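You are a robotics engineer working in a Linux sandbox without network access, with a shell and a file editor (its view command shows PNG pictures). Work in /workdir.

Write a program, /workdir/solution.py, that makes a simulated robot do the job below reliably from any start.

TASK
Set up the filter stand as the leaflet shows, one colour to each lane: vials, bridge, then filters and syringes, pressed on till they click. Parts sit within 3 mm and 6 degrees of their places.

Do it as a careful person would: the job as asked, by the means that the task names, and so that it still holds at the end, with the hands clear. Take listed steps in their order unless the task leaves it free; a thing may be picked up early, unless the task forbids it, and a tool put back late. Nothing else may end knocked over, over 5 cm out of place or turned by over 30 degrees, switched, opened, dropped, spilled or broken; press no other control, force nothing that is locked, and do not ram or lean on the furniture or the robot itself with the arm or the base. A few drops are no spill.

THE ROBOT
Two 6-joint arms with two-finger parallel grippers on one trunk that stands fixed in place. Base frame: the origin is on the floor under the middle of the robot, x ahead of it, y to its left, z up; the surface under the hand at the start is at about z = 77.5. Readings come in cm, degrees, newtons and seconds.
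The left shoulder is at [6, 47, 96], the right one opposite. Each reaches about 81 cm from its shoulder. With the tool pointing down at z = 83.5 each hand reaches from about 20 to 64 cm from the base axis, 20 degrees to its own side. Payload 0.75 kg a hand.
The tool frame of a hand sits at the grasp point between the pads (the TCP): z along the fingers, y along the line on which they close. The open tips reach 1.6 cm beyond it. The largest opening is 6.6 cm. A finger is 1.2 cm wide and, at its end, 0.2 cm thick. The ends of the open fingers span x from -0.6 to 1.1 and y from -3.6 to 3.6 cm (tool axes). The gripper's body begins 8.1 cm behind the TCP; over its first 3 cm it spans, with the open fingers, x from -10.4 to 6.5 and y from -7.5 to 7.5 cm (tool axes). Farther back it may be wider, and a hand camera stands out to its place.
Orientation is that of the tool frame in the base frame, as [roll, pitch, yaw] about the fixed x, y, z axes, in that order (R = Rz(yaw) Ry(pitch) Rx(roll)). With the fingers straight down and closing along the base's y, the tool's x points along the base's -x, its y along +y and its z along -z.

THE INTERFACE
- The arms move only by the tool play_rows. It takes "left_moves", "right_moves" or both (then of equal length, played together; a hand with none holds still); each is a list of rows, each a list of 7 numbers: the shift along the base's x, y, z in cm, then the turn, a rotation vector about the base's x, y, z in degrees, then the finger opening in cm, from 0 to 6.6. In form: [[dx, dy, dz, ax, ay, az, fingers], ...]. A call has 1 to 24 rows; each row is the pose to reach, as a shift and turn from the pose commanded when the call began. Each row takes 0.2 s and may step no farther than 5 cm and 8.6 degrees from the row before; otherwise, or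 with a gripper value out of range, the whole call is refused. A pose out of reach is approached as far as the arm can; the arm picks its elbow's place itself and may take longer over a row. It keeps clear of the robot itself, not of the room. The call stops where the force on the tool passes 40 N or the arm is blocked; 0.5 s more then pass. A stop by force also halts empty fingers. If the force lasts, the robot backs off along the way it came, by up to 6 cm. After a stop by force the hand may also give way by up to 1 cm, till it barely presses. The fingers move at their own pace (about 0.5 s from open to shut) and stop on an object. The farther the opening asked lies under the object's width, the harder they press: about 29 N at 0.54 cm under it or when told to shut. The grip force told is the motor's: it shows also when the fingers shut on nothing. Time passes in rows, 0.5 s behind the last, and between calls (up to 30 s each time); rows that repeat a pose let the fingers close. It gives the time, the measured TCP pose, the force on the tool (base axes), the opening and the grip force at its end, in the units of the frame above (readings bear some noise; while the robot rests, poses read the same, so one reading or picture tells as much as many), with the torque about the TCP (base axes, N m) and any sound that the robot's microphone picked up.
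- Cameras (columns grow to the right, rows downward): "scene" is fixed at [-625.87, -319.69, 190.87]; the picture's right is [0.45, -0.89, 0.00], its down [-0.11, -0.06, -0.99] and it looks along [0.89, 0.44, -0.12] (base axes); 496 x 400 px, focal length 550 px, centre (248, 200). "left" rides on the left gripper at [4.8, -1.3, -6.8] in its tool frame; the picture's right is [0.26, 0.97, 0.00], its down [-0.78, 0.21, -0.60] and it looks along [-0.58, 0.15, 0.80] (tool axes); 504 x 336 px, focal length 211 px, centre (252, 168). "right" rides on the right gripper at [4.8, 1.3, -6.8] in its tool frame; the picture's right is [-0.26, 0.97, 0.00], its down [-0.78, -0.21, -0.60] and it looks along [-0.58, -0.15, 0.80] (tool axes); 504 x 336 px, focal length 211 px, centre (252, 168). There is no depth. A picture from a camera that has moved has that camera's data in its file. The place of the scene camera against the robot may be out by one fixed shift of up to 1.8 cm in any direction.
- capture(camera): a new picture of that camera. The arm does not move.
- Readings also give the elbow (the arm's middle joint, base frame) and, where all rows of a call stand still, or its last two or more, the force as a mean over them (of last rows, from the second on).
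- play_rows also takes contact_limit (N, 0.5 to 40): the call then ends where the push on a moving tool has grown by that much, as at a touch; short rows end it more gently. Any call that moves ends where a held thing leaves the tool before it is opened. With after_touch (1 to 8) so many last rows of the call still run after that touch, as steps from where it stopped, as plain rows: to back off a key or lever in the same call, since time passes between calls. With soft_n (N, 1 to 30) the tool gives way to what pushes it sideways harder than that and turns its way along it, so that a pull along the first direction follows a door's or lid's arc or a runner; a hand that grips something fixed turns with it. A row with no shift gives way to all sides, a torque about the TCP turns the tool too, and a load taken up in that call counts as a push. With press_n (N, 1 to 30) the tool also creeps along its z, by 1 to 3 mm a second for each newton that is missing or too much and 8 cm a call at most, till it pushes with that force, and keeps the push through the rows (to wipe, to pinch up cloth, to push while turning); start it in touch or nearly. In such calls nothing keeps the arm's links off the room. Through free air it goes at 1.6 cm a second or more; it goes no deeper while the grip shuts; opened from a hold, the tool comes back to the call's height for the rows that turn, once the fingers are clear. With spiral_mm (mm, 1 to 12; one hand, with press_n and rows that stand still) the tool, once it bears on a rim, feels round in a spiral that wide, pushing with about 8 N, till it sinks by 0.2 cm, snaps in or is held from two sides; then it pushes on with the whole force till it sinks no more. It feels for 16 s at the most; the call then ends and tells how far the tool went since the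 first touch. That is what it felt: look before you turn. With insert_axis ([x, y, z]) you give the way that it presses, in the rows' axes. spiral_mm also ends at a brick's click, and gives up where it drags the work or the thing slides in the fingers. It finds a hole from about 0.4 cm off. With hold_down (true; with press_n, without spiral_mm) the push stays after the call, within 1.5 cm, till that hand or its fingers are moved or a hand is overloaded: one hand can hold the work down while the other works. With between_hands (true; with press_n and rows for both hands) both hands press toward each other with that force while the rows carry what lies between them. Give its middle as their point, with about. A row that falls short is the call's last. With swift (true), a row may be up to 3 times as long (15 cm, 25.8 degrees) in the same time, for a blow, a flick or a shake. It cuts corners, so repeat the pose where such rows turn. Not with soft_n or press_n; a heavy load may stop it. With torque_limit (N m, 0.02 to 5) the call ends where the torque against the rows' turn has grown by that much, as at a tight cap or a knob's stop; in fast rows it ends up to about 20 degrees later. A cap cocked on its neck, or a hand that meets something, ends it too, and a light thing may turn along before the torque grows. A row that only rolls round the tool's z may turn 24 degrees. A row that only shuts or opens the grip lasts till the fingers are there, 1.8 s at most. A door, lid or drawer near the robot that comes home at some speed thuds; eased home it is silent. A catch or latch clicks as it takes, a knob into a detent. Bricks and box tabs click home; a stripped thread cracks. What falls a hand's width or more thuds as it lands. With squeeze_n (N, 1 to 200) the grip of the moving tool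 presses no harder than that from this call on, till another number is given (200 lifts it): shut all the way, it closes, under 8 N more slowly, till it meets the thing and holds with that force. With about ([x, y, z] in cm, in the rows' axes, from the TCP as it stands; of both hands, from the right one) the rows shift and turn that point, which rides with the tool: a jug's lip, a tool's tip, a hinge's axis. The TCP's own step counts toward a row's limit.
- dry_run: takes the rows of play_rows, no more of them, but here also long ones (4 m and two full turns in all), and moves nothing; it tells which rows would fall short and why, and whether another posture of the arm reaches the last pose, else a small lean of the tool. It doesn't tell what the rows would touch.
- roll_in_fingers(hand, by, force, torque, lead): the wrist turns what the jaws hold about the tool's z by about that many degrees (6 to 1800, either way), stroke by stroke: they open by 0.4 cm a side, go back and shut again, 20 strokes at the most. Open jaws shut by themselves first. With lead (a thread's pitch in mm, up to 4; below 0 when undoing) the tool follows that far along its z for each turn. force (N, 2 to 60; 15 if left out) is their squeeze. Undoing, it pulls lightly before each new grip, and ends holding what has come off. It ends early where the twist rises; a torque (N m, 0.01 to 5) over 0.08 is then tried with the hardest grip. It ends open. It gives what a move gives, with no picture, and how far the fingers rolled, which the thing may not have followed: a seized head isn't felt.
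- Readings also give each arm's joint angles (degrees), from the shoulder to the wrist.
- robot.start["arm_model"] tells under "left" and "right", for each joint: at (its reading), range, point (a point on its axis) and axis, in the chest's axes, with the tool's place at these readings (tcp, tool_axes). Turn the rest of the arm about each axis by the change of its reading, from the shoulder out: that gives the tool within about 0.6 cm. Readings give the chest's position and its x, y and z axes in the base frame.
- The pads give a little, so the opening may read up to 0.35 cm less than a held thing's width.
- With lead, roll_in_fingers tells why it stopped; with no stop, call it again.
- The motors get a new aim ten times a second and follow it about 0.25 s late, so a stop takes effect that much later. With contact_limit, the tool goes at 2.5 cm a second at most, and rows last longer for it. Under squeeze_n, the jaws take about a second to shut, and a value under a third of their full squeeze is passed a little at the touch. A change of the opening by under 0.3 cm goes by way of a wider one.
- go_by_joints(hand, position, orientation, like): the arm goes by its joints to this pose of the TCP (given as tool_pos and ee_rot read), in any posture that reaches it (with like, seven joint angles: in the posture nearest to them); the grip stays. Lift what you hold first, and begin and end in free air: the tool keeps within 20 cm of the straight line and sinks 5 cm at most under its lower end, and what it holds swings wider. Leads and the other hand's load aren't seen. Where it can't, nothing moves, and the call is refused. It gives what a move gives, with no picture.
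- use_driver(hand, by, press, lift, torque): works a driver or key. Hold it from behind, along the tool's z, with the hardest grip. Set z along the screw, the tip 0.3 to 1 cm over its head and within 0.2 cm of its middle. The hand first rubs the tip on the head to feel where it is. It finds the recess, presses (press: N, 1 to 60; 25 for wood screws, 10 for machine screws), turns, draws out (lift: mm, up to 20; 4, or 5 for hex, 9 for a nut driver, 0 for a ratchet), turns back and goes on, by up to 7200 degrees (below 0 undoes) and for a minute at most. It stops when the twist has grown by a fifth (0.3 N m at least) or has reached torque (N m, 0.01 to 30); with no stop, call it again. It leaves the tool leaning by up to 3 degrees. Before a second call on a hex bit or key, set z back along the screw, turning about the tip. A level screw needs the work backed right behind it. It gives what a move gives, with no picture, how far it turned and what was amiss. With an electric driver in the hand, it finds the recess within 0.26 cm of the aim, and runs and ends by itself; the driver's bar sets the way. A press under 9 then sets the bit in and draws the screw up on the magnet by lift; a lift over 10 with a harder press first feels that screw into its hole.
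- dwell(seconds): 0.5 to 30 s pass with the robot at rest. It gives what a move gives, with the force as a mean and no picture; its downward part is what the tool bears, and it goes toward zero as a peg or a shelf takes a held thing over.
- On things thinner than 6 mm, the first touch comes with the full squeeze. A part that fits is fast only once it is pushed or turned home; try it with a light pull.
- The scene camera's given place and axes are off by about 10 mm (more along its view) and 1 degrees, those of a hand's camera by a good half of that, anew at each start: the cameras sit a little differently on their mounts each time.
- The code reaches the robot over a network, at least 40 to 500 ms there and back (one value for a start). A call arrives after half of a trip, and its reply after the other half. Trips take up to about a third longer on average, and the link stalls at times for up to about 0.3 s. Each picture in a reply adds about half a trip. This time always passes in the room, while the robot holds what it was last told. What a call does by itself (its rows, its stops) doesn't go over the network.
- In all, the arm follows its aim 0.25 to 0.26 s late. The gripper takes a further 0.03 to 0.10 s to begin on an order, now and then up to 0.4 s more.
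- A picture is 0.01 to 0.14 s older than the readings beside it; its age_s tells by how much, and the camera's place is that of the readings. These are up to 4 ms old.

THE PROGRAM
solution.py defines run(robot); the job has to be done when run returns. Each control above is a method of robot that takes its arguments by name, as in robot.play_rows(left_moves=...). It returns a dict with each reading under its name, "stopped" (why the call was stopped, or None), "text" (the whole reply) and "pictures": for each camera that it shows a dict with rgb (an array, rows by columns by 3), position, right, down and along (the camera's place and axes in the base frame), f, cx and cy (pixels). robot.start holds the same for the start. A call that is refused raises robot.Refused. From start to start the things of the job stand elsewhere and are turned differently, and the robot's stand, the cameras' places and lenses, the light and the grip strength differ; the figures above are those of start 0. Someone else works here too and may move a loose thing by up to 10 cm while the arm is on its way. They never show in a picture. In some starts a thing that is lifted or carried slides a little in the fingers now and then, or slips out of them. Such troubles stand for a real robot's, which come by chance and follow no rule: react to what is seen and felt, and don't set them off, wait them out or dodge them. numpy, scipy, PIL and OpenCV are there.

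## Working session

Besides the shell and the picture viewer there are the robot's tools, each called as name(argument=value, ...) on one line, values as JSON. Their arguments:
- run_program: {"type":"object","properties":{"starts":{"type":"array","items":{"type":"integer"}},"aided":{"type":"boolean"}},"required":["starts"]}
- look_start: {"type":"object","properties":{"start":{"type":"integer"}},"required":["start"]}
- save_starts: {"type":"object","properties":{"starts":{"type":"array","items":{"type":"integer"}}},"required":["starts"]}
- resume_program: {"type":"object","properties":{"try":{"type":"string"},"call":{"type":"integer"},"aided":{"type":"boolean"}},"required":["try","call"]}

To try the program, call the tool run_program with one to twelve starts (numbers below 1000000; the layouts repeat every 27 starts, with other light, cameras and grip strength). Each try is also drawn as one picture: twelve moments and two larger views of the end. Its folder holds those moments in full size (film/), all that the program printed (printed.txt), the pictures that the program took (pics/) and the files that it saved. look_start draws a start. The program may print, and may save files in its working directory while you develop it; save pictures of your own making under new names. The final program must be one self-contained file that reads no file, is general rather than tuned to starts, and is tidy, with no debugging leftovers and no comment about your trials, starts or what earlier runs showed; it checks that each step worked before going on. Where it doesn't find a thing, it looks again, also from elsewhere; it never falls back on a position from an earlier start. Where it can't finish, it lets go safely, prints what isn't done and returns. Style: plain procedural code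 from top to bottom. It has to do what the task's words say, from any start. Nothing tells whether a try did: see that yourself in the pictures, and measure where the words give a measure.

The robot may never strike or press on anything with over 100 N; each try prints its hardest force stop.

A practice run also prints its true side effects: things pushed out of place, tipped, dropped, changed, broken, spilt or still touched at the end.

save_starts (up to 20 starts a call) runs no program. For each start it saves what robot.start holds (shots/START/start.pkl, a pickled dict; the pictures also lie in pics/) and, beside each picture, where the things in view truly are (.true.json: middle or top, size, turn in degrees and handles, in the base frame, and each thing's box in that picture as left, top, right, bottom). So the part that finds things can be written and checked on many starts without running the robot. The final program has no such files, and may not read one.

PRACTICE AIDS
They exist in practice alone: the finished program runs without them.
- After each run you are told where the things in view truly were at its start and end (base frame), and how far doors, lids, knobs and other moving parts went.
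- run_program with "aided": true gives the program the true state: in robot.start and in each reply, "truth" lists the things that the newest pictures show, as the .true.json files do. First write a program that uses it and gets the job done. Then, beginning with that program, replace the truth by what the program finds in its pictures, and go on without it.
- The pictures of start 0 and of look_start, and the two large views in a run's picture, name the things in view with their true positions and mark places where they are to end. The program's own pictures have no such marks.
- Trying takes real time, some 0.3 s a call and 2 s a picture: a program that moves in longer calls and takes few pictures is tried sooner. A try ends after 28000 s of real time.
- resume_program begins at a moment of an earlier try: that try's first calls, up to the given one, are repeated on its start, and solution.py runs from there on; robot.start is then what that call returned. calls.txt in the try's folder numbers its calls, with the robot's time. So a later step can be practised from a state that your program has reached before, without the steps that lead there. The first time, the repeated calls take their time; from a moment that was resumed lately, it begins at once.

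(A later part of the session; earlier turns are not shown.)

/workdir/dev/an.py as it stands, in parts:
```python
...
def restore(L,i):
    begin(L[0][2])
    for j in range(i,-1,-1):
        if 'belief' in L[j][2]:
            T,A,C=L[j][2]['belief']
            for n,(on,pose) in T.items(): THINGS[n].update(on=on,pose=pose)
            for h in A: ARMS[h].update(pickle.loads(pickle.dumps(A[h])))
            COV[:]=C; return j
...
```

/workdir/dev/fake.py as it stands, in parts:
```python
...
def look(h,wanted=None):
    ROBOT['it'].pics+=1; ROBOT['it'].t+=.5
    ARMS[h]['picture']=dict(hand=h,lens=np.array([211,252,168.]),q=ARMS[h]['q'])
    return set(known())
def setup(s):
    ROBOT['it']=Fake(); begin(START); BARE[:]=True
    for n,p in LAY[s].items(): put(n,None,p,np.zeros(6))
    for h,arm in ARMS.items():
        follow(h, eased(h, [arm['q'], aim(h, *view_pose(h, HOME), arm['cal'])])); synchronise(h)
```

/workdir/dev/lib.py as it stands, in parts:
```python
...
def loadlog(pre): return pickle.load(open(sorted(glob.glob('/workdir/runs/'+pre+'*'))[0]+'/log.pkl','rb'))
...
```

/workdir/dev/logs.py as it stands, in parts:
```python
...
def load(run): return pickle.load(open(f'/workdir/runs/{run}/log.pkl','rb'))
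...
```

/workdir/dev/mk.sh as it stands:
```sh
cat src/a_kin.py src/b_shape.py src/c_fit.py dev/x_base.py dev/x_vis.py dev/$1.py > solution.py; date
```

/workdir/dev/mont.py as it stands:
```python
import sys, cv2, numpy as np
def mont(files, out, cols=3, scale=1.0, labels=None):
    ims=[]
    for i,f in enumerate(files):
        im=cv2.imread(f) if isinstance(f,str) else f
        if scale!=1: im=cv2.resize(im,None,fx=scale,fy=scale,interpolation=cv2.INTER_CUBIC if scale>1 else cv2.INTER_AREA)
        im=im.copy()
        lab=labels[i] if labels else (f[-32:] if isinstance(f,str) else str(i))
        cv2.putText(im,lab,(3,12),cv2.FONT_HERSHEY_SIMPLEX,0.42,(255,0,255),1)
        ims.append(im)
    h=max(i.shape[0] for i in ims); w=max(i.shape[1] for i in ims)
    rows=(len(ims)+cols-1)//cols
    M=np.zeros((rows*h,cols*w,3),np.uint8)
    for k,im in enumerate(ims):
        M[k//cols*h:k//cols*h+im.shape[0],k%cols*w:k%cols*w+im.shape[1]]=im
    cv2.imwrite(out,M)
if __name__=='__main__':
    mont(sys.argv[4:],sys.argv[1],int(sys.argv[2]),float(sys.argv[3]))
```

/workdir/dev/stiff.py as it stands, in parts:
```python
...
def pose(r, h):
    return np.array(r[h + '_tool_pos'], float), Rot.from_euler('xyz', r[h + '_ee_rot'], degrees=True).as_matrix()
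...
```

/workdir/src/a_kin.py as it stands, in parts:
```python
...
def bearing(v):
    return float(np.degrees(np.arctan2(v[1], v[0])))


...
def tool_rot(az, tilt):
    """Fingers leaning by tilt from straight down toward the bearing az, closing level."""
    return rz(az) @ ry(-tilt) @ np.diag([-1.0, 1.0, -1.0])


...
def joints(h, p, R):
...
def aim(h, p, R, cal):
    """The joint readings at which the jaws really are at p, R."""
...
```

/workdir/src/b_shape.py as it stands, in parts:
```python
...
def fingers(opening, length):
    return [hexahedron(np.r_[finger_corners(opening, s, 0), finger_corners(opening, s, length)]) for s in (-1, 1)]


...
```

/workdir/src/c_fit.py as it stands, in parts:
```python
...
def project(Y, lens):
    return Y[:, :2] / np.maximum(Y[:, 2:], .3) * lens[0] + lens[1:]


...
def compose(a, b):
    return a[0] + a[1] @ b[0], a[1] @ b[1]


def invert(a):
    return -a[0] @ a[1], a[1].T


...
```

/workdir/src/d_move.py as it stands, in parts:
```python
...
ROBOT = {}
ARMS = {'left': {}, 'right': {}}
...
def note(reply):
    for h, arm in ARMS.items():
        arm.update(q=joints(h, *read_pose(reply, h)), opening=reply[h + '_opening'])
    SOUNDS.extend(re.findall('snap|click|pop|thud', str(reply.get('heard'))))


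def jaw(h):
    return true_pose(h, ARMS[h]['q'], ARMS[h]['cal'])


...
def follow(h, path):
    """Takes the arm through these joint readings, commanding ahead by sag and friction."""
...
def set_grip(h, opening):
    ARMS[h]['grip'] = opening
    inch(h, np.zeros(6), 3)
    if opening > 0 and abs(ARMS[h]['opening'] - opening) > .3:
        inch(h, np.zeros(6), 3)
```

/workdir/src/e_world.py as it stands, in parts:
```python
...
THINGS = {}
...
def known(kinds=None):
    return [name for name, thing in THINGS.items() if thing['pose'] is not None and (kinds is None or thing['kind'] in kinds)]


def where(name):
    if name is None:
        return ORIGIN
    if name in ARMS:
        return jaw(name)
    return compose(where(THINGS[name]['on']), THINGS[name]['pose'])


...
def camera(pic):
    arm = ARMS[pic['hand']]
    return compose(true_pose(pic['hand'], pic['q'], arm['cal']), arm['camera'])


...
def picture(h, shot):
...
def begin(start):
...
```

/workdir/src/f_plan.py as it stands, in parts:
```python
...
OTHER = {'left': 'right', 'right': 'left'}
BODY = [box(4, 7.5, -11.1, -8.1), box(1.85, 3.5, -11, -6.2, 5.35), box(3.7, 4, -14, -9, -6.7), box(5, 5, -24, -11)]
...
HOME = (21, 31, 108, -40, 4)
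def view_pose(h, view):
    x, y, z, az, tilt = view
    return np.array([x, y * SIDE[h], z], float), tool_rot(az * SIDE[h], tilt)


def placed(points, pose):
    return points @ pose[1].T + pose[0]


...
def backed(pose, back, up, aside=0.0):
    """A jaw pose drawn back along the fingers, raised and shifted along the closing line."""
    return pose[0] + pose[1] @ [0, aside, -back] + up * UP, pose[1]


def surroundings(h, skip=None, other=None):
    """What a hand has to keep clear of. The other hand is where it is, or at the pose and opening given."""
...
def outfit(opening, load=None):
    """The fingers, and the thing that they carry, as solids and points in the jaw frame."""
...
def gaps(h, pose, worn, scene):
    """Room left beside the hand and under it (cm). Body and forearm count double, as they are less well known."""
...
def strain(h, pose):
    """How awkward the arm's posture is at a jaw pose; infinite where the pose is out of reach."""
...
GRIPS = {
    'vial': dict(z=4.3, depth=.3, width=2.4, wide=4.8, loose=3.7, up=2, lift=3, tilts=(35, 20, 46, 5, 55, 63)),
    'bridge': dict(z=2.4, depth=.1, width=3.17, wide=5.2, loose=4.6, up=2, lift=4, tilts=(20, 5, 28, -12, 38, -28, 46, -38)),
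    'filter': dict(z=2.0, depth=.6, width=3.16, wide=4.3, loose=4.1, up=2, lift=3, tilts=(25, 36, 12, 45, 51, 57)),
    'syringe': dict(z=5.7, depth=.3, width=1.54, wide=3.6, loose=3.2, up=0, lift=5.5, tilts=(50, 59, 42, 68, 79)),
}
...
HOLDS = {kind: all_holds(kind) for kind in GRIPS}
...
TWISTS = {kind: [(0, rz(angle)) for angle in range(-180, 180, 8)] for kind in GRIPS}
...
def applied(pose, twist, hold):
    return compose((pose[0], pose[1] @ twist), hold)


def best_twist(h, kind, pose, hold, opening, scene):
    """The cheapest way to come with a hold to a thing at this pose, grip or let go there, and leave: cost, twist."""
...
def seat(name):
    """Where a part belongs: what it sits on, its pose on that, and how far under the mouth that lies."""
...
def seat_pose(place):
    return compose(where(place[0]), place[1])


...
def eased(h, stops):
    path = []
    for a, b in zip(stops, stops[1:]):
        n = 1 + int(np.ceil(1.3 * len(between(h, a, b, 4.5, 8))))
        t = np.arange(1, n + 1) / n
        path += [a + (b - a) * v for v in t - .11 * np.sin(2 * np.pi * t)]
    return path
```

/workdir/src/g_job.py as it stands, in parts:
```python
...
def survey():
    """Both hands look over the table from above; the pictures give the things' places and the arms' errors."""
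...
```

```bash
cd /workdir && cat dev/tail.py dev/fake.py dev/f1.py dev/par.sh dev/an.py dev/a3.py dev/ed.py mk.sh; ls runs; nproc
```

```text
# ---- dev only
import pickle, time, traceback, copy
np.set_printoptions(precision=2, suppress=True, linewidth=200)
LOG, TRACE = [], []
def say(*a): TRACE.append('%3d %s' % (len(LOG) - 1, ' '.join(str(v) for v in a)))
class Spy:
    def __init__(s, r): s.r = r; s.start = r.start; s.Refused = r.Refused; LOG.append(('start', {}, dict(r.start)))
    def __getattr__(s, name):
        def f(**kw):
            try: r = getattr(s.r, name)(**kw)
            except s.r.Refused as e: say('REFUSED', name, e); raise
            LOG.append((name, kw, dict(r)))
            if name != 'capture':
                old = {h: dict(a) for h, a in ARMS.items()}; n0 = len(SOUNDS); note(r); del SOUNDS[n0:]
                LOG[-1][2]['state'] = {n: where(n) for n in known() if root(n) in ARMS}
                for h in ARMS: ARMS[h].update(old[h])
            if r.get('stopped') or r.get('heard') or 'out of reach' in r['text']: say('   !!', name, r.get('stopped'), r.get('heard'), 'REACH' * ('out of reach' in r['text']))
            return r
        return f
def _traced(fname):
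    g = globals()[fname]
    def f(*a, **k):
        t = time.process_time(); say(' ' * _traced.d + fname, *[v for v in a if isinstance(v, (str, float, int))]); _traced.d += 1
        try: r = g(*a, **k)
        finally: _traced.d -= 1
        n = len(TRACE)
        if fname in ('look', 'survey'):
            LOG[-1][2]['belief'] = copy.deepcopy(({n: (t['on'], t['pose']) for n, t in THINGS.items()}, {h: {k: v for k, v in a.items() if k != 'picture'} for h, a in ARMS.items()}, COV.astype(np.float32)))
        out = ''.join(sorted(''.join(w[0] for w in n.split()) + ' ' for n in r)) if isinstance(r, set) else '' if fname == 'survey' else [v for v in r if isinstance(v, (str, float, int))] if isinstance(r, tuple) else r
        if TRACE[-1].split()[1] == fname and '->' not in TRACE[-1]: TRACE[-1] += ' -> %s' % (out,)
        else: say(' ' * _traced.d + fname, '->', out)
        return r
    globals()[fname] = f
_traced.d = 0
for _f in 'survey look take fit_part deliver travel lower set_down let_go plan_route best_order search'.split():
    if _f in globals() and _f != 'put': _traced(_f)
_run = run
def run(robot):
    try: _run(Spy(robot))
    except Exception: traceback.print_exc(); TRACE.append(traceback.format_exc())
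    finally:
        pickle.dump(LOG, open('log.pkl', 'wb')); open('trace.txt', 'w').write('\n'.join(TRACE) + '\n')
        print('calls', len(LOG), 'cpu %.0f' % time.process_time(), 'heard', [r.get('heard') for n, k, r in LOG if r.get('heard')])
exec(open('/workdir/dev/lib.py').read())
LAY=pickle.load(open('/workdir/dev/lay.pkl','rb'))
START=pickle.load(open('/workdir/shots/0/start.pkl','rb'))
class Fake:
    class Refused(Exception): pass
    def __init__(s):
        s.start=START; s.cmd={h:joints(h,*read_pose(START,h)) for h in ARMS}; s.q={h:v.copy() for h,v in s.cmd.items()}; s.op={h:6.6 for h in ARMS}; s.t=0; s.calls=0; s.pics=0; s.trace=[]
    def reply(s,heard=None):
        r=dict(stopped=None,text='',heard=heard)
        for h in ARMS:
            p,R=chain(h,s.q[h])[:2]; r[h+'_tool_pos']=p; r[h+'_ee_rot']=Rot.from_matrix(R).as_euler('xyz',degrees=True); r[h+'_opening']=s.op[h]
        return r
    def go(s,h,q):
        s.cmd[h]=q; sag,band=friction(h,q); s.q[h]=np.clip(s.q[h],q+sag-band,q+sag+band); s.trace.append((h,s.q[h].copy()))
    def go_by_joints(s,hand,position,orientation,like):
        s.go(hand,joints(hand,np.array(position),Rot.from_euler('xyz',orientation,degrees=True).as_matrix())); s.t+=1; return s.reply()
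    def play_rows(s,**kw):
        heard=None; s.calls+=1
        for h in ARMS:
            rows=kw.get(h+'_moves')
            if rows:
                p,R=chain(h,s.cmd[h])[:2]; last=np.zeros(7); s.t+=.5+.2*len(rows)+.3
                for r in rows:
                    r=np.array(r); assert norm(r[:3]-last[:3])<=5 and norm(unturn(turn(r[3:6])@turn(last[3:6]).T))<=8.6,(r,last); last=r
                    s.go(h,joints(h,p+r[:3],turn(r[3:6])@R))
                P=chain(h,s.q[h])[0]; s.op[h]=r[6]
                near=[n for n in known() if THINGS[n]['kind'] in GRIPS]
                n=carried(h) or min(near,key=lambda n:norm(placed(CLOUDS[THINGS[n]['kind']],where(n))-P).min() if 0 else np.linalg.norm(placed(CLOUDS[THINGS[n]['kind']],where(n))-P,axis=1).min())
                if r[6]==0: s.op[h]=GRIPS[THINGS[n]['kind']]['width']
                if carried(h) and THINGS[n]['kind'] in('filter','syringe') and THINGS[seat(n)[0]]['on']:
                    g=compose(true_pose(h,s.q[h],ARMS[h]['cal']),THINGS[n]['pose'])[0]-seat_pose(seat(n))[0]
                    if norm(g[:2])<.25 and g[2]<.1: heard='snap'
        return s.reply(heard)
def look(h,wanted=None):
    ROBOT['it'].pics+=1; ROBOT['it'].t+=.5
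    ARMS[h]['picture']=dict(hand=h,lens=np.array([211,252,168.]),q=ARMS[h]['q'])
    return set(known())
def setup(s):
    ROBOT['it']=Fake(); begin(START); BARE[:]=True
    for n,p in LAY[s].items(): put(n,None,p,np.zeros(6))
    for h,arm in ARMS.items():
        follow(h, eased(h, [arm['q'], aim(h, *view_pose(h, HOME), arm['cal'])])); synchronise(h)
exec(open('/workdir/dev/fake.py').read())
_pr=plan_route; REC=[]
def plan_route(name):
    r=_pr(name); REC.append(r); return r
for s in [int(a) for a in sys.argv[1:]] or sorted(LAY):
    setup(s); t0=time.time(); out=[]; to=0
    for kind in ('vial', 'bridge', 'filter', 'syringe'):
        t=time.time(); order=best_order(known([kind])); to+=time.time()-t
        for name in order:
            REC.clear(); ok=deliver(name)
            out.append('%s%s:%s%.0f%s'%(name[0],kind[0],''.join((r[1] or '-')[0].upper() for r in REC),REC[0][0],'' if ok else '!'))
            if not ok:
                put(name,*seat(name)[:2],np.zeros(6))
                for h,arm in ARMS.items(): arm['grip']=6.6; follow(h,[aim(h, *view_pose(h, HOME), arm['cal'])])
    print(s,' '.join(out),'cpu %.0f/%.0f t %.0f calls %d'%(to,time.time()-t0,ROBOT['it'].t,ROBOT['it'].calls),flush=True)
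#!/bin/bash
# usage: par.sh script args...   (two at a time)
s=$1; shift; export OMP_NUM_THREADS=1 OPENBLAS_NUM_THREADS=1
printf '%s\n' "$@" | timeout 570 xargs -P2 -n1 python3 /workdir/dev/$s 2>&1
exec(open('/workdir/dev/lib.py').read())
def restore(L,i):
    begin(L[0][2])
    for j in range(i,-1,-1):
        if 'belief' in L[j][2]:
            T,A,C=L[j][2]['belief']
            for n,(on,pose) in T.items(): THINGS[n].update(on=on,pose=pose)
            for h in A: ARMS[h].update(pickle.loads(pickle.dumps(A[h])))
            COV[:]=C; return j
def tr(r,name):
    k=THINGS[name]['kind']; p=r['state'][name][0] if name in r.get('state',{}) else where(name)[0]
    c=[x for x in r.get('truth',[]) if TN.get(x['name'])==k]
    return min(c,key=lambda x:norm(p-np.r_[x['centre'][:2],x['foot_top_z'][0]])) if c else None
if __name__=='__main__' and len(sys.argv)>2 and sys.argv[0].endswith('an.py'):
    L=loadlog(sys.argv[1])
    for span_ in sys.argv[2:]:
      a,b=map(int,span_.split('-')); lastq={}
      for i in range(a,b+1):
        n,kw,r=L[i]; restore(L,i)
        if n=='capture': print(i,'capture'); continue
        h='left' if 'left_moves' in kw or kw.get('hand')=='left' else 'right'
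        q=joints(h,*read_pose(r,h)); s='%d %s %2d dq %s F %s op %.2f'%(i,h[0],len(kw.get(h+'_moves',[])),q-lastq.get(h,q),np.round(r[h+'_wrist_force']),r[h+'_opening']); lastq[h]=q
        for name,p in r['state'].items():
            if THINGS[seat(name)[0]]['pose'] is None: continue
            g=seat_pose(seat(name)); s+=' | est %s tilt %.1f'%(p[0]-g[0],np.degrees(np.arccos(min(1,p[1][2,2]))))
            x=tr(r,name); st=[y for y in r.get('truth',[]) if y['name']=='filter stand']; st=st or [y for y in alltruth(L[:i]) if y['name']=='filter stand'][-1:]
            if x and st:
                c=THINGS[name]['colour']; gx=np.array(st[0]['centre'][:2])+rz(bearing(where('stand')[1][:,0]))[:2,0]*(LANES[c] if c is not None else 0)
                z0={'vial':.65,'bridge':7.1,'filter':9.95,'syringe':12.08}[THINGS[name]['kind']]+TABLE
                s+=' true %s t%s'%(np.r_[x['centre'][:2]-gx,x['foot_top_z'][0]-z0],x['tilt'])
        print(s.replace('[ ','[').replace('  ',' ').replace('  ',' '),r.get('heard') or '')
def commands(L):
    cmd={h:read_pose(L[0][2],h) for h in ARMS}; out={}
    for i,(n,kw,r) in enumerate(L):
        if n=='go_by_joints': cmd[kw['hand']]=(np.array(kw['position']),Rot.from_euler('xyz',kw['orientation'],degrees=True).as_matrix())
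        if n=='play_rows':
            for h in ARMS:
                if h+'_moves' in kw:
                    w=np.array(kw[h+'_moves'][-1]); cmd[h]=(cmd[h][0]+w[:3],turn(w[3:6])@cmd[h][1]); out[i]=(h,joints(h,*cmd[h]),joints(h,*read_pose(r,h)),len(kw[h+'_moves']))
    return out
def scatter(x,y,c=None,label='',xl=None,yl=None,w=400,hh=300):
    im=np.full((hh,w,3),255,np.uint8); xl=xl or (min(x),max(x)); yl=yl or (min(y),max(y))
    X=lambda a,b:(int(35+(a-xl[0])/(xl[1]-xl[0])*(w-45)),int(hh-20-(b-yl[0])/(yl[1]-yl[0])*(hh-40)))
    for lim,ax in((xl,0),(yl,1)):
        st=min([s for s in(.01,.02,.05,.1,.2,.5,1,2,5,10,20,50) if (lim[1]-lim[0])/s<9])
        for v in np.arange(np.ceil(lim[0]/st)*st,lim[1],st):
            a,b=(X(v,yl[0]),X(v,yl[1])) if ax==0 else (X(xl[0],v),X(xl[1],v)); cv2.line(im,a,b,(150,)*3 if abs(v)<1e-9 else (225,)*3); cv2.putText(im,'%g'%round(v,3),(a[0]-10,a[1]+14) if ax==0 else (2,a[1]+4),0,.35,(0,0,0))
    c=np.zeros(len(x)) if c is None else np.array(c,float); C=cv2.applyColorMap((255*(c-c.min())/(np.ptp(c)+1e-9)).astype(np.uint8),cv2.COLORMAP_JET)[:,0]
    for a,b,k in zip(x,y,C): cv2.circle(im,X(a,b),2,k.tolist(),-1)
    cv2.putText(im,label,(40,14),0,.45,(0,0,0)); return im
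exec(open('/workdir/dev/an.py').read())
ims=[];lab=[]
for spec in sys.argv[3:]:
  run,calls=spec.split(':'); L=loadlog(run)
  for i in map(int,calls.split(',')):
    while L[i][0]!='capture': i+=1
    restore(L,i); h=L[i][1]['camera']; pic=picture(h,L[i][2]['pictures'][h]); ARMS[h]['q']=pic['q']
    ims.append(overlay(pic,2 if float(sys.argv[2])>1 else 1)); lab.append(run.split('start')[-1]+':'+str(i))
mont(ims,'/workdir/view/a.png',int(sys.argv[1]),float(sys.argv[2])/(2 if float(sys.argv[2])>1 else 1),lab)

def sub(f,a,b,n=1):
    f='/workdir/src/'+f+'.py' if '/' not in f else f
    s=open(f).read(); assert s.count(a)>=1,(f,a); open(f,'w').write(s.replace(a,b) if n==0 else s.replace(a,b,n))
def cut(f,a,b,new):
    f='/workdir/src/'+f+'.py' if '/' not in f else f
    s=open(f).read(); i=s.index(a); j=s.index(b,i) if b else len(s); open(f,'w').write(s[:i]+new+s[j:])
#!/bin/sh
cd /workdir; cat src/*.py > solution.py; [ "$1" = final ] || cat dev/tail.py >> solution.py; python3 -c "compile(open('solution.py').read(),'s','exec')"
002_start1
004_start0
005_start0
006_start1
006_start5
007_start1
008_start1
009_start1
010_start5
011_start5
012_start5
013_start5
014_start5
015_start5
016_start5
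017_start5
018_start5
019_start5
020_start5
021_start5
022_start33
022_start37
023_start27
023_start29
023_start31
023_start34
023_start35
023_start38
023_start40
023_start45
023_start49
023_start51
024_start3
025_start55
025_start56
025_start58
025_start60
025_start73
2
```

```bash
cd /workdir && cat dev/lib.py; cat runs/025_start55/trace.txt | grep -v "travel .* -> True" | tail -40; python3 -c "
import pickle,numpy as np
np.set_printoptions(precision=1,suppress=True,linewidth=200)
L=pickle.load(open('dev/lay.pkl','rb'))
for s in sorted(L):
    print(s,' '.join('%s(%.0f,%.0f%s)'%(''.join(w[0] for w in n.split()),p[0][0],p[0][1],',%.0f'%np.degrees(np.arctan2(p[1][1,0],p[1][0,0])) if n in('stand','bridge','filter block','syringe block','monitor') else '') for n,p in L[s].items() if n.split()[-1] not in('filter','syringe')))
"
```

```text
import sys,glob,pickle,time,os
import numpy as np
sys.path.insert(0,'/workdir/dev')
from mont import mont
for f in sorted(glob.glob('/workdir/src/*.py')): exec(compile(open(f).read(),f,'exec'))
np.set_printoptions(precision=2, suppress=True, linewidth=220)
TN={'filter stand':'stand','port bridge':'bridge','collecting vial':'vial','disc filter':'filter','sample syringe':'syringe','filter block':'filter block','syringe block':'syringe block'}
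def loadlog(pre): return pickle.load(open(sorted(glob.glob('/workdir/runs/'+pre+'*'))[0]+'/log.pkl','rb'))
def alltruth(L):
    T={}
    for n,kw,r in L:
        for x in r.get('truth',[]): T[x['name'],round(x['centre'][0]/1.5),round(x['centre'][1]/1.5)]=x
    return list(T.values())
def overlay(pic,s=2,names=None):
    im=cv2.resize(cv2.cvtColor((255*(pic['img']/255.)**.8).astype(np.uint8),cv2.COLOR_RGB2BGR),None,fx=s,fy=s,interpolation=cv2.INTER_CUBIC)
    items=[(finger_outline(pic.get('op',ARMS[pic['hand']]['opening'])),invert(ARMS[pic['hand']]['camera']))]
    for name in names or known():
        rel=relation(pic,name)[0]; items.append((viewer(pic,name)(rel),rel))
    for E,rel in items:
        for p in project(E[0]@rel[1].T+rel[0],pic['lens']):
            if np.abs(p).max()<2000: cv2.circle(im,(int((p[0]+.5)*s),int((p[1]+.5)*s)),1 if s>1 else 0,(255,0,255),-1)
    return cv2.rotate(im,cv2.ROTATE_180)
 56   set_down -> True
 56   let_go left yellow vial -> None
 58   look left yellow vial -> gv rv s yv 
 59  fit_part -> True
 59 deliver -> True
 59 deliver blue vial
 59  plan_route blue vial -> [np.float64(2.9718297833917036), 'right']
 60  take right blue vial
 61   look right blue vial -> b bf bv fb gs rv s sb 
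 63   look right blue vial -> b bf bv fb rv s sb yf yv 
 68  take -> True
 68  fit_part right blue vial
 70   look right stand -> b bv rv s yv 
 72   look right blue vial -> b bv rv s 
 73   set_down right blue vial 1.25
 73    lower right blue vial 0.35 -> True
 94   set_down -> True
 94   let_go right blue vial -> None
 96   look right blue vial -> b bv gv rv s yv 
 97  fit_part -> True
 97 deliver -> True
 97 deliver green vial
 97  plan_route green vial -> [np.float64(7.27346817624402), 'left']
 98  take left green vial
 99   look left green vial -> bv gf gv rv s sb yv 
101   look left green vial -> bv gv s yv 
107  take -> True
107  fit_part left green vial
108   look left stand -> bf bv fb gf gs gv rf rv s yf 
110   look left green vial -> bf fb gf gs gv rf rv s yf yv 
111   set_down left green vial 1.25
111    lower left green vial 0.35 -> True
121   set_down -> True
121   let_go left green vial -> None
123   look left green vial -> b bf bv fb gf gs gv rf rv s yf yv 
124  fit_part -> True
124 deliver -> True
124 deliver red vial
124  plan_route red vial -> [50.0]
124 deliver -> False
0 s(59,16,10) b(27,21,100) rv(28,43) yv(36,29) gv(50,30) bv(31,52) fb(33,-7,-69) sb(50,-9,68) m(45,-40,-102)
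1 s(53,-1,-89) b(41,-3,91) rv(65,-9) yv(38,40) gv(64,10) bv(34,2) fb(41,-31,-109) sb(57,-30,63)
2 s(58,2,-68) b(34,16,90) rv(45,12) yv(47,40) gv(65,32) bv(65,20) fb(40,-29,-108) sb(57,-29,106) m(50,-65,-103)
3 s(46,24,-111) b(29,37,105) rv(45,63) yv(60,34) gv(46,43) bv(63,17) fb(35,-4,-63) sb(53,-5,72)
4 s(51,8,101) b(38,-0,92) rv(62,34) yv(35,20) gv(66,22) bv(69,36) fb(46,-26,-79) sb(62,-28,108) m(55,-60,-101)
6 s(58,19,-112) b(43,17,-95) rv(61,53) yv(33,16) gv(31,47) bv(42,46) fb(37,-10,-72) sb(56,-13,118) m(50,-45,-101)
7 s(56,3,128) b(41,-0,-90) rv(59,31) yv(34,13) gv(33,22) bv(41,33) fb(41,-30,-72) sb(69,-28,116) m(53,-66,-93)
8 s(50,-9,-95) b(29,-13,108) rv(34,11) yv(27,6) gv(45,13) bv(60,10) fb(41,-41,-102) sb(58,-41,105) m(48,-76,-84)
9 s(48,23,-91) b(32,20,75) rv(68,25) yv(57,34) gv(32,54) bv(34,64) fb(32,-7,-105) sb(49,-4,86)
10 s(45,27,-92) b(32,16,93) rv(28,55) yv(58,30) gv(55,45) bv(48,64) fb(41,-6,-101) sb(54,-8,101) m(45,-40,-102)
11 s(55,-7,-11) b(32,-12,70) rv(51,7) yv(62,29) gv(36,18) bv(45,10) fb(46,-30,-89) sb(63,-31,70) m(49,-66,-104)
13 s(52,1,97) b(38,-13,79) rv(40,13) yv(50,31) gv(55,18) bv(64,33) fb(49,-28,-95) sb(65,-25,59) m(55,-60,-102)
15 s(57,-3,70) b(40,3,77) rv(54,16) yv(32,26) gv(31,33) bv(31,14) fb(43,-30,-96) sb(59,-31,96)
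16 s(55,-1,100) b(43,-4,97) rv(56,38) yv(32,17) gv(46,35) bv(57,19) fb(48,-34,-108) sb(67,-29,103)
17 s(50,23,93) b(36,23,-81) rv(28,36) yv(63,17) gv(40,43) bv(48,55) fb(37,-9,-83) sb(54,-7,120)
18 s(44,26,-85) b(32,41,-90) rv(57,23) yv(56,31) gv(32,20) bv(61,34) fb(34,-8,-73) sb(50,-4,110) m(44,-40,-103)
19 s(52,-6,97) b(40,-4,78) rv(65,2) yv(35,12) gv(37,18) bv(61,13) fb(42,-39,-97) sb(58,-37,59)
20 s(42,-5,-98) b(28,1,-78) rv(59,-10) yv(47,20) gv(56,18) bv(32,24) fb(29,-40,-114) sb(51,-40,117)
21 s(47,24,-86) b(31,23,-120) rv(26,46) yv(66,23) gv(32,39) bv(45,54) fb(37,-5,-97) sb(50,-4,97)
22 s(52,-3,163) b(32,5,-88) rv(59,19) yv(33,22) gv(53,26) bv(61,25) fb(39,-28,-109) sb(56,-27,92) m(50,-61,-102)
24 s(59,22,87) b(41,20,92) rv(31,45) yv(33,29) gv(52,61) bv(62,57) fb(45,-10,-116) sb(61,-12,108) m(50,-45,-103)
25 s(54,11,114) b(36,9,88) rv(41,49) yv(44,39) gv(29,26) bv(47,34) fb(34,-20,-80) sb(62,-20,105)
26 s(59,16,170) b(38,27,-98) rv(28,42) yv(48,31) gv(51,40) bv(31,55) fb(44,-6,-96) sb(53,-5,-91)
```

```bash
cd /workdir && cat > dev/d1.py <<'EOF'
exec(open('/workdir/dev/an.py').read())
L=loadlog('025_start55'); restore(L,124); note(L[124][2]) if L[124][0]!='capture' else None
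name='red vial'
for n in known(): print(n,THINGS[n]['on'],where(n)[0],'%.0f'%bearing(where(n)[1][:,0]))
for h in ARMS: print(h,ARMS[h]['cal'])
kind='vial'; start,goal=where(name),seat_pose(seat(name))
scenes={h: surroundings(h, name, (view_pose(OTHER[h], HOME), 6.6)) for h in ARMS}
for h in ARMS:
  for (c,hold),t in zip(HOLDS[kind],GRIPS[kind]['tilts']):
    out=[]
    for pose,op in((start,GRIPS[kind]['wide']),(goal,GRIPS[kind]['loose'])):
        cst,tw=best_twist(h,kind,pose,hold,op,scenes[h])
        st=min(strain(h,backed(applied(pose,tw_,hold),0,.5)) for _,tw_ in TWISTS[kind])
        out.append('%.1f (strain %.1f)'%(cst,st))
    print(h,t,out)
EOF
python3 dev/d1.py
```

```text
stand None [53.16 -1.02 77.47] -88
bridge None [41.2  -3.14 77.52] 92
red vial None [65.54 -8.34 77.4 ] 0
yellow vial stand [53.13  1.47 78.18] -88
green vial stand [53.28 -3.52 78.15] -88
blue vial stand [53.44 -8.51 78.15] -88
red filter None [ 42.61 -27.86  78.49] -0
yellow filter None [ 39.36 -37.74  78.49] -0
green filter None [ 44.24 -22.9   78.49] 0
blue filter None [ 40.99 -32.78  78.49] -0
red syringe None [ 54.13 -36.88  78.31] -0
yellow syringe None [ 56.47 -32.27  78.32] -0
green syringe None [ 61.23 -23.03  78.29] 0
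blue syringe None [ 58.83 -27.57  78.3 ] 0
filter block None [ 41.79 -30.35  77.56] -108
syringe block None [ 57.76 -30.02  77.46] 63
monitor None [ 50.68 -65.14  77.5 ] -102
left [ 0.62  0.12  0.44 -3.04 -0.01  0.77  0.    0.1  -0.4  -0.02 -0.06 -0.   -0.04 -0.15  0.01 -0.06 -0.02 -0.01 -0.11  0.05  0.  ]
right [ 0.94  0.28 -0.   -1.77 -1.8  -2.01  0.    0.08 -0.1  -0.09  0.13 -0.   -0.08  0.1   0.03 -0.02 -0.03 -0.01  0.01  0.09 -0.09]
left 35 ['inf (strain inf)', '2.2 (strain 0.1)']
left 20 ['inf (strain inf)', '5.6 (strain 0.0)']
left 46 ['inf (strain inf)', '2.1 (strain 0.4)']
left 5 ['inf (strain inf)', 'inf (strain inf)']
left 55 ['inf (strain inf)', '2.3 (strain 0.7)']
left 63 ['inf (strain inf)', '2.6 (strain 0.9)']
right 35 ['inf (strain 8.1)', '16.5 (strain 7.7)']
right 20 ['inf (strain inf)', 'inf (strain inf)']
right 46 ['inf (strain 0.1)', 'inf (strain 0.1)']
right 5 ['inf (strain inf)', 'inf (strain inf)']
right 55 ['inf (strain 0.8)', '13.9 (strain 0.7)']
right 63 ['inf (strain 1.4)', 'inf (strain 1.2)']
```

```bash
cd /workdir && cat >> dev/d1.py <<'EOF'
def terms(h,pose,worn,scene):
    local = (scene['points'] - pose[0]) @ pose[1]
    near = abs(local + [0, 0, 3]).max(1) < 24
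    pts=scene['points'][near]
    local, radii = local[near], scene['radii'][near]
    D_=[((local @ planes[:, :3].T + planes[:, 3]).max(1) - radii) for planes in [s[0] for s in BODY] + worn[0]]
    k=int(np.argmin([d.min() for d in D_]))
    return np.array([d.min() for d in D_]),pts[D_[k].argmin()],gaps(h,pose,worn,scene)
h='right'; print('far',scenes[h]['far'])
for (c,hold),t in zip(HOLDS[kind],GRIPS[kind]['tilts']):
  if t in(46,55):
    for _,tw in TWISTS[kind]:
        p=backed(applied(start,tw,hold),0,.5)
        if strain(h,p)<50: print(t,'az %.0f'%bearing(p[1][:,2]),'%.1f'%strain(h,p),*terms(h,p,outfit(4.8),scenes[h]))
EOF
python3 dev/d1.py | tail -32
```

```text
monitor None [ 50.68 -65.14  77.5 ] -102
left [ 0.62  0.12  0.44 -3.04 -0.01  0.77  0.    0.1  -0.4  -0.02 -0.06 -0.   -0.04 -0.15  0.01 -0.06 -0.02 -0.01 -0.11  0.05  0.  ]
right [ 0.94  0.28 -0.   -1.77 -1.8  -2.01  0.    0.08 -0.1  -0.09  0.13 -0.   -0.08  0.1   0.03 -0.02 -0.03 -0.01  0.01  0.09 -0.09]
left 35 ['inf (strain inf)', '2.2 (strain 0.1)']
left 20 ['inf (strain inf)', '5.6 (strain 0.0)']
left 46 ['inf (strain inf)', '2.1 (strain 0.4)']
left 5 ['inf (strain inf)', 'inf (strain inf)']
left 55 ['inf (strain inf)', '2.3 (strain 0.7)']
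left 63 ['inf (strain inf)', '2.6 (strain 0.9)']
right 35 ['inf (strain 8.1)', '16.5 (strain 7.7)']
right 20 ['inf (strain inf)', 'inf (strain inf)']
right 46 ['inf (strain 0.1)', 'inf (strain 0.1)']
right 5 ['inf (strain inf)', 'inf (strain inf)']
right 55 ['inf (strain 0.8)', '13.9 (strain 0.7)']
right 63 ['inf (strain 1.4)', 'inf (strain 1.2)']
far 66.96858218586095
46 az 4 3.6 [ 0.87 -0.67  7.29 -0.25  2.8   3.43] [54.88 -8.48 83.84] (np.float64(-0.48741107662781513), np.float64(3.495952738399751))
46 az 12 0.4 [ 1.12 -0.8   7.34 -0.01  2.98  3.1 ] [54.88 -8.48 83.84] (np.float64(-0.5514793138400612), np.float64(3.4976736280263623))
46 az 20 0.1 [ 1.15 -0.58  7.08  0.03  3.3   2.49] [54.5  -9.48 83.84] (np.float64(-0.4417610526598691), np.float64(3.4996461150025766))
46 az 28 0.3 [ 1.02 -0.46  6.25 -0.1   2.23  2.3 ] [ 54.03 -11.77  84.67] (np.float64(-0.3796489056263638), np.float64(3.501831807113078))
46 az 36 0.4 [ 0.71 -0.35  5.4  -0.4   2.41  2.53] [ 53.8  -12.02  87.57] (np.float64(-0.35108735742543573), np.float64(3.4269928778424728))
46 az 44 0.2 [0.24 1.04 6.22 0.12 3.05 1.99] [ 53.9  -12.46  87.57] (np.float64(-0.0888043707298257), np.float64(3.341325617603289))
46 az 52 0.3 [-0.39  1.2   6.42 -0.1   3.73  1.85] [ 53.8  -12.02  87.57] (np.float64(-0.3456412480747876), np.float64(3.34486026558217))
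46 az 60 2.3 [ 0.54  0.93  5.64 -0.66  4.2   1.21] [ 61.85 -22.48  90.29] (np.float64(-0.4789477093164002), np.float64(3.3482301402003003))
55 az -4 6.2 [-0.07 -1.59  5.44 -0.46  1.99  2.27] [54.79 -9.01 83.84] (np.float64(-0.947113188225151), np.float64(3.5912832840972158))
55 az 4 0.9 [ 0.37 -1.58  5.78 -1.81  2.44  2.  ] [ 53.15 -12.17  87.57] (np.float64(-1.0528501311872973), np.float64(3.59259534255132))
55 az 12 0.9 [ 0.44 -1.59  5.98 -1.81  2.66  1.65] [ 53.8  -12.02  87.57] (np.float64(-1.0565567728615002), np.float64(3.594211103769794))
55 az 20 2.3 [ 0.24 -0.96  6.01 -1.9   2.75  1.34] [ 53.9  -12.46  87.57] (np.float64(-1.0975745413953217), np.float64(3.596099118798378))
55 az 44 2.9 [-0.24  0.17  3.9   0.12  2.87  0.95] [ 53.8  -12.02  85.74] (np.float64(-0.2705124828871047), np.float64(3.141633876604544))
55 az 52 1.2 [-0.58 -0.07  4.44 -0.58  3.63  1.04] [ 60.35 -22.12  87.1 ] (np.float64(-0.44156294025072074), np.float64(3.0190053110536326))
55 az 60 0.8 [ 0.2   0.03  4.34 -2.13  4.07  0.76] [ 60.72 -22.48  90.3 ] (np.float64(-1.2141912064271367), np.float64(3.0223784258803903))
55 az 68 4.0 [ 1.47  0.08  5.06 -2.94  4.23  1.73] [ 61.85 -22.48  90.29] (np.float64(-1.6221291667411082), np.float64(3.02551585524472))
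```

```bash
cd /workdir && cat > dev/body_run.py <<'EOF'

def run(robot):
    ROBOT['it'] = robot
    begin(robot.start)
    survey()
    h='left'
    p,R=np.array([46,10,104.]),tool_rot(-20,60)
    q=aim(h,p,R,ARMS[h]['cal'])
    follow(h,eased(h,[ARMS[h]['q'],q]))
    pr,Rr=np.array([29,-4,112.]),tool_rot(65,55)
    follow('right',eased('right',[ARMS['right']['q'],aim('right',pr,Rr,ARMS['right']['cal'])]))
    for roll in (0,-90,90,45):
        follow(h,eased(h,[ARMS[h]['q'],q+[0,0,0,0,0,roll]]))
        look('right')
    set_grip(h,2.4)
    follow(h,eased(h,[ARMS[h]['q'],q+[0,0,0,0,0,90]]))
    look('right')
EOF
cat > dev/d2.py <<'EOF'
exec(open('/workdir/dev/fake.py').read())
setup(3)
h='left'; p,R=np.array([46,10,104.]),tool_rot(-20,60); print(joints(h,p,R),strain(h,(p,R)))
mid=p-R[:,2]*12
pr,Rr=np.array([29,-4,112.]),tool_rot(65,55); print(joints('right',pr,Rr),strain('right',(pr,Rr)))
cam=compose((pr,Rr),ARMS['right']['mount']); print(cam[0],mid,(mid-cam[0])@cam[1])
ARMS[h]['q']=joints(h,p,R)
print(gaps('right',(pr,Rr),outfit(6.6),surroundings('right')))
for pr in ([32,-8,110],[34,-10,109],[36,-8,110]):
  for az in (70,80,90):
    pr=np.array(pr,float);Rr=tool_rot(az,55);cam=compose((pr,Rr),ARMS['right']['mount']); print(pr,az,joints('right',pr,Rr),(mid-cam[0])@cam[1],gaps('right',(pr,Rr),outfit(6.6),surroundings('right')))
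EOF
python3 dev/d2.py
```

```text
[ 52.62   9.91 100.66 -65.59  30.84  79.89] 0.8914406070258798
[ 60.27  -6.37 102.14   7.86  29.55  -9.57] 0.07267573422938739
[ 24.34 -10.95 112.05] [ 36.23  13.55 110.  ] [ 3.17 -3.11 26.95]
(np.float64(4.35), np.float64(9.0))
[ 32.  -8. 110.] 70 [ 49.18  -8.14 107.89  33.76  31.59 -41.96] [ 6.44 -1.8  29.29] (np.float64(4.35), np.float64(9.0))
[ 32.  -8. 110.] 80 [ 44.66  -5.64 105.2   46.18  41.04 -60.3 ] [ 2.79 -1.02 30.14] (np.float64(4.35), np.float64(9.0))
[ 32.  -8. 110.] 90 [ 41.05  -2.1  101.19  52.08  51.55 -71.97] [-0.95 -0.22 30.32] (np.float64(4.35), np.float64(9.0))
[ 34. -10. 109.] 70 [ 43.99  -7.93 109.62  41.05  33.17 -51.73] [ 9.31 -1.4  30.09] (np.float64(4.35), np.float64(9.0))
[ 34. -10. 109.] 80 [ 39.7   -5.04 106.48  50.4   43.44 -67.22] [ 5.48 -0.59 31.4 ] (np.float64(4.35), np.float64(9.0))
[ 34. -10. 109.] 90 [ 36.39  -1.21 102.08  54.43  54.16 -77.2 ] [ 1.49  0.26 32.  ] (np.float64(4.35), np.float64(9.0))
[ 36.  -8. 110.] 70 [ 44.07  -3.04 102.28  38.65  34.99 -48.82] [ 9.87 -2.51 27.37] (np.float64(4.35), np.float64(9.0))
[ 36.  -8. 110.] 80 [ 40.12  -0.17  98.92  48.09  44.89 -63.9 ] [ 6.49 -1.8  28.85] (np.float64(4.35), np.float64(9.0))
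[ 36.  -8. 110.] 90 [ 37.04   3.67  94.18  52.55  55.45 -73.76] [ 2.92 -1.04 29.7 ] (np.float64(4.35), np.float64(9.0))
```

```bash
cd /workdir && sed -i 's/for roll in (0,-90,90,45)/for roll in (0,-90,-180,-45)/; s/q+\[0,0,0,0,0,90\]/q+[0,0,0,0,0,-90]/' dev/body_run.py && cat src/*.py dev/body_run.py dev/tail.py > solution.py
```

```text
(no output)
```

run_program(starts=[3])

```text
start 3: the program ran to its end; ended at 90 s after 46 calls; force stops 0; side effects: none; picture: runs/026_start3/film.png
truly, at the start (base frame, cm): filter stand middle [45.8, 24.5, 82.5], turned -111.0 degrees; port bridge middle [29.1, 36.9, 79.3], turned 105.0 degrees; collecting vial middle [45.0, 63.2, 80.3], turned -80.0 degrees; collecting vial middle [60.3, 33.6, 80.3], turned -176.0 degrees; collecting vial middle [45.7, 43.4, 80.3], turned 140.0 degrees; collecting vial middle [63.3, 17.4, 80.3], turned 72.0 degrees; disc filter middle [34.2, -1.8, 79.9], turned -63.0 degrees; sample syringe middle [50.3, -12.1, 84.4], turned -108.0 degrees; disc filter middle [38.9, -11.0, 79.9], turned -63.0 degrees; sample syringe middle [51.9, -7.2, 84.4], turned -108.0 degrees; disc filter middle [31.9, 2.9, 79.9], turned -63.0 degrees; sample syringe middle [55.1, 2.7, 84.4], turned -108.0 degrees; disc filter middle [36.6, -6.4, 79.9], turned -63.0 degrees; sample syringe middle [53.5, -2.2, 84.4], turned -108.0 degrees; filter block middle [35.4, -4.1, 78.5], turned -63.0 degrees; syringe block middle [52.7, -4.7, 79.9], turned -108.0 degrees
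truly, at the end (base frame, cm): filter stand middle [45.8, 24.5, 82.5], turned -111.0 degrees; port bridge middle [29.1, 36.9, 79.3], turned 105.0 degrees; collecting vial middle [45.0, 63.2, 80.3], turned -80.0 degrees; collecting vial middle [60.3, 33.6, 80.3], turned -176.0 degrees; collecting vial middle [45.7, 43.4, 80.3], turned 140.0 degrees; collecting vial middle [63.3, 17.4, 80.3], turned 72.0 degrees; sample syringe middle [50.3, -12.1, 84.4], turned -108.0 degrees; sample syringe middle [51.9, -7.2, 84.4], turned -108.0 degrees; sample syringe middle [55.1, 2.7, 84.4], turned -108.0 degrees; sample syringe middle [53.5, -2.2, 84.4], turned -108.0 degrees; syringe block middle [52.7, -4.7, 79.9], turned -108.0 degrees; filter block middle [35.4, -4.1, 78.5], turned -63.0 degrees
calls 47 cpu 8 heard []
```

```bash
cd /workdir && ./mk.sh && cat > dev/d3.py <<'EOF'
exec(open('/workdir/dev/an.py').read())
L=loadlog('026_start3'); ims=[]
caps=[i for i in range(len(L)) if L[i][0]=='capture'][-5:]
for i in caps[:4]:
    restore(L,i); note(L[i-1][2]); pic=picture('right',L[i][2]['pictures']['right']); ARMS['right']['q']=pic['q']
    s=3; im=cv2.resize(cv2.cvtColor((255*(pic['img']/255.)**.6).astype(np.uint8),cv2.COLOR_RGB2BGR),None,fx=s,fy=s,interpolation=cv2.INTER_CUBIC)
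    rel=compose(invert(camera(pic)),jaw('left'))
    for k,so in enumerate(BODY+fingers(ARMS['left']['opening'],9.6)):
        for p in project(placed(so[3],rel),pic['lens']): cv2.circle(im,(int((p[0]+.5)*s),int((p[1]+.5)*s)),1,[(255,0,255),(0,255,0),(0,0,255),(255,128,0),(0,255,255),(0,255,255)][k],-1)
    im=cv2.rotate(im,cv2.ROTATE_180); ims.append(im[250:800,450:1250])
cv2.imwrite('view/a.png',np.vstack([np.hstack(ims[:2]),np.hstack(ims[2:])]))
EOF
python3 dev/d3.py
```

```text
(no output)
```

View /workdir/view/a.png

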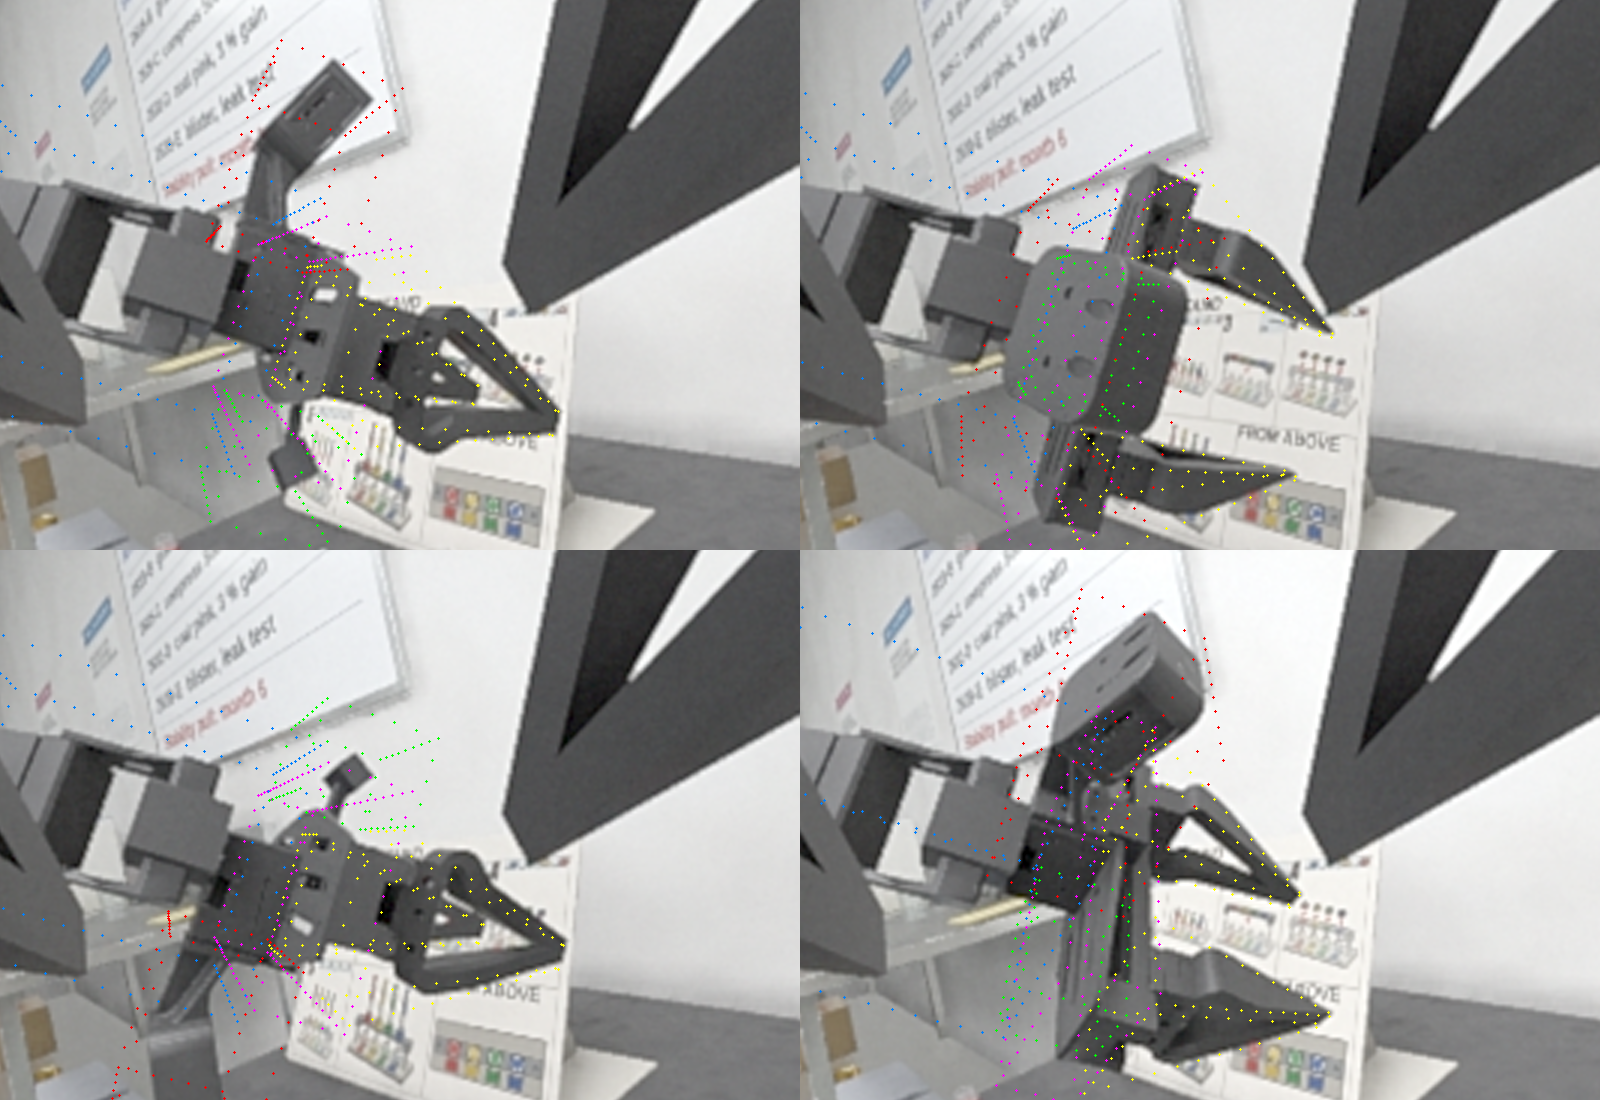

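```bash
cd /workdir && cat > dev/d4.py <<'EOF'
exec(open('/workdir/dev/an.py').read())
L=loadlog('026_start3'); ims=[]
caps=[i for i in range(len(L)) if L[i][0]=='capture'][-5:]
S=22
for i,ax in zip([caps[0],caps[2],caps[1],caps[4]],(0,0,1,1)):
    restore(L,i); note(L[i-1][2]); pic=picture('right',L[i][2]['pictures']['right']); ARMS['right']['q']=pic['q']
    rel=compose(invert(camera(pic)),jaw('left')); print('eye in jaw',invert(rel)[0], ARMS['left']['q'])
    zs=np.arange(-30,4,1/S); us=np.arange(-13,13,1/S)
    P=np.zeros((len(us),len(zs),3)); P[...,2]=zs; P[...,ax]=us[:,None]
    u=project(placed(P.reshape(-1,3),rel),pic['lens']).reshape(len(us),len(zs),2).astype(np.float32)
    im=cv2.remap(cv2.cvtColor((255*(pic['img']/255.)**.6).astype(np.uint8),cv2.COLOR_RGB2BGR),u,None,cv2.INTER_CUBIC)
    for z in range(-30,4,2):
        for v in range(-12,13,2): cv2.circle(im,(int((z+30)*S),int((v+13)*S)),2 if z%10==0 or v%10==0 else 1,(0,0,255),-1)
        cv2.putText(im,str(z),(int((z+30)*S)-10,12),0,.4,(255,0,0))
    for v in range(-12,13,2): cv2.putText(im,str(v),(2,int((v+13)*S)+4),0,.4,(255,0,0))
    ims.append(im)
cv2.imwrite('view/a.png',np.vstack([np.hstack(ims[:2]),np.hstack(ims[2:])]))
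EOF
python3 dev/d4.py
```

```text
eye in jaw [ -0.47 -26.96 -15.23] [ 52.81  10.08 100.47 -65.72  30.57  78.34]
eye in jaw [  0.14  26.96 -15.25] [  52.7     9.94  100.47  -66.43   30.5  -100.66]
eye in jaw [-27.05   0.55 -15.59] [ 52.7   10.04 100.83 -66.7   30.82 -10.55]
eye in jaw [-26.89   0.11 -15.28] [ 52.72   9.88 100.57 -66.12  30.66 -10.85]
```

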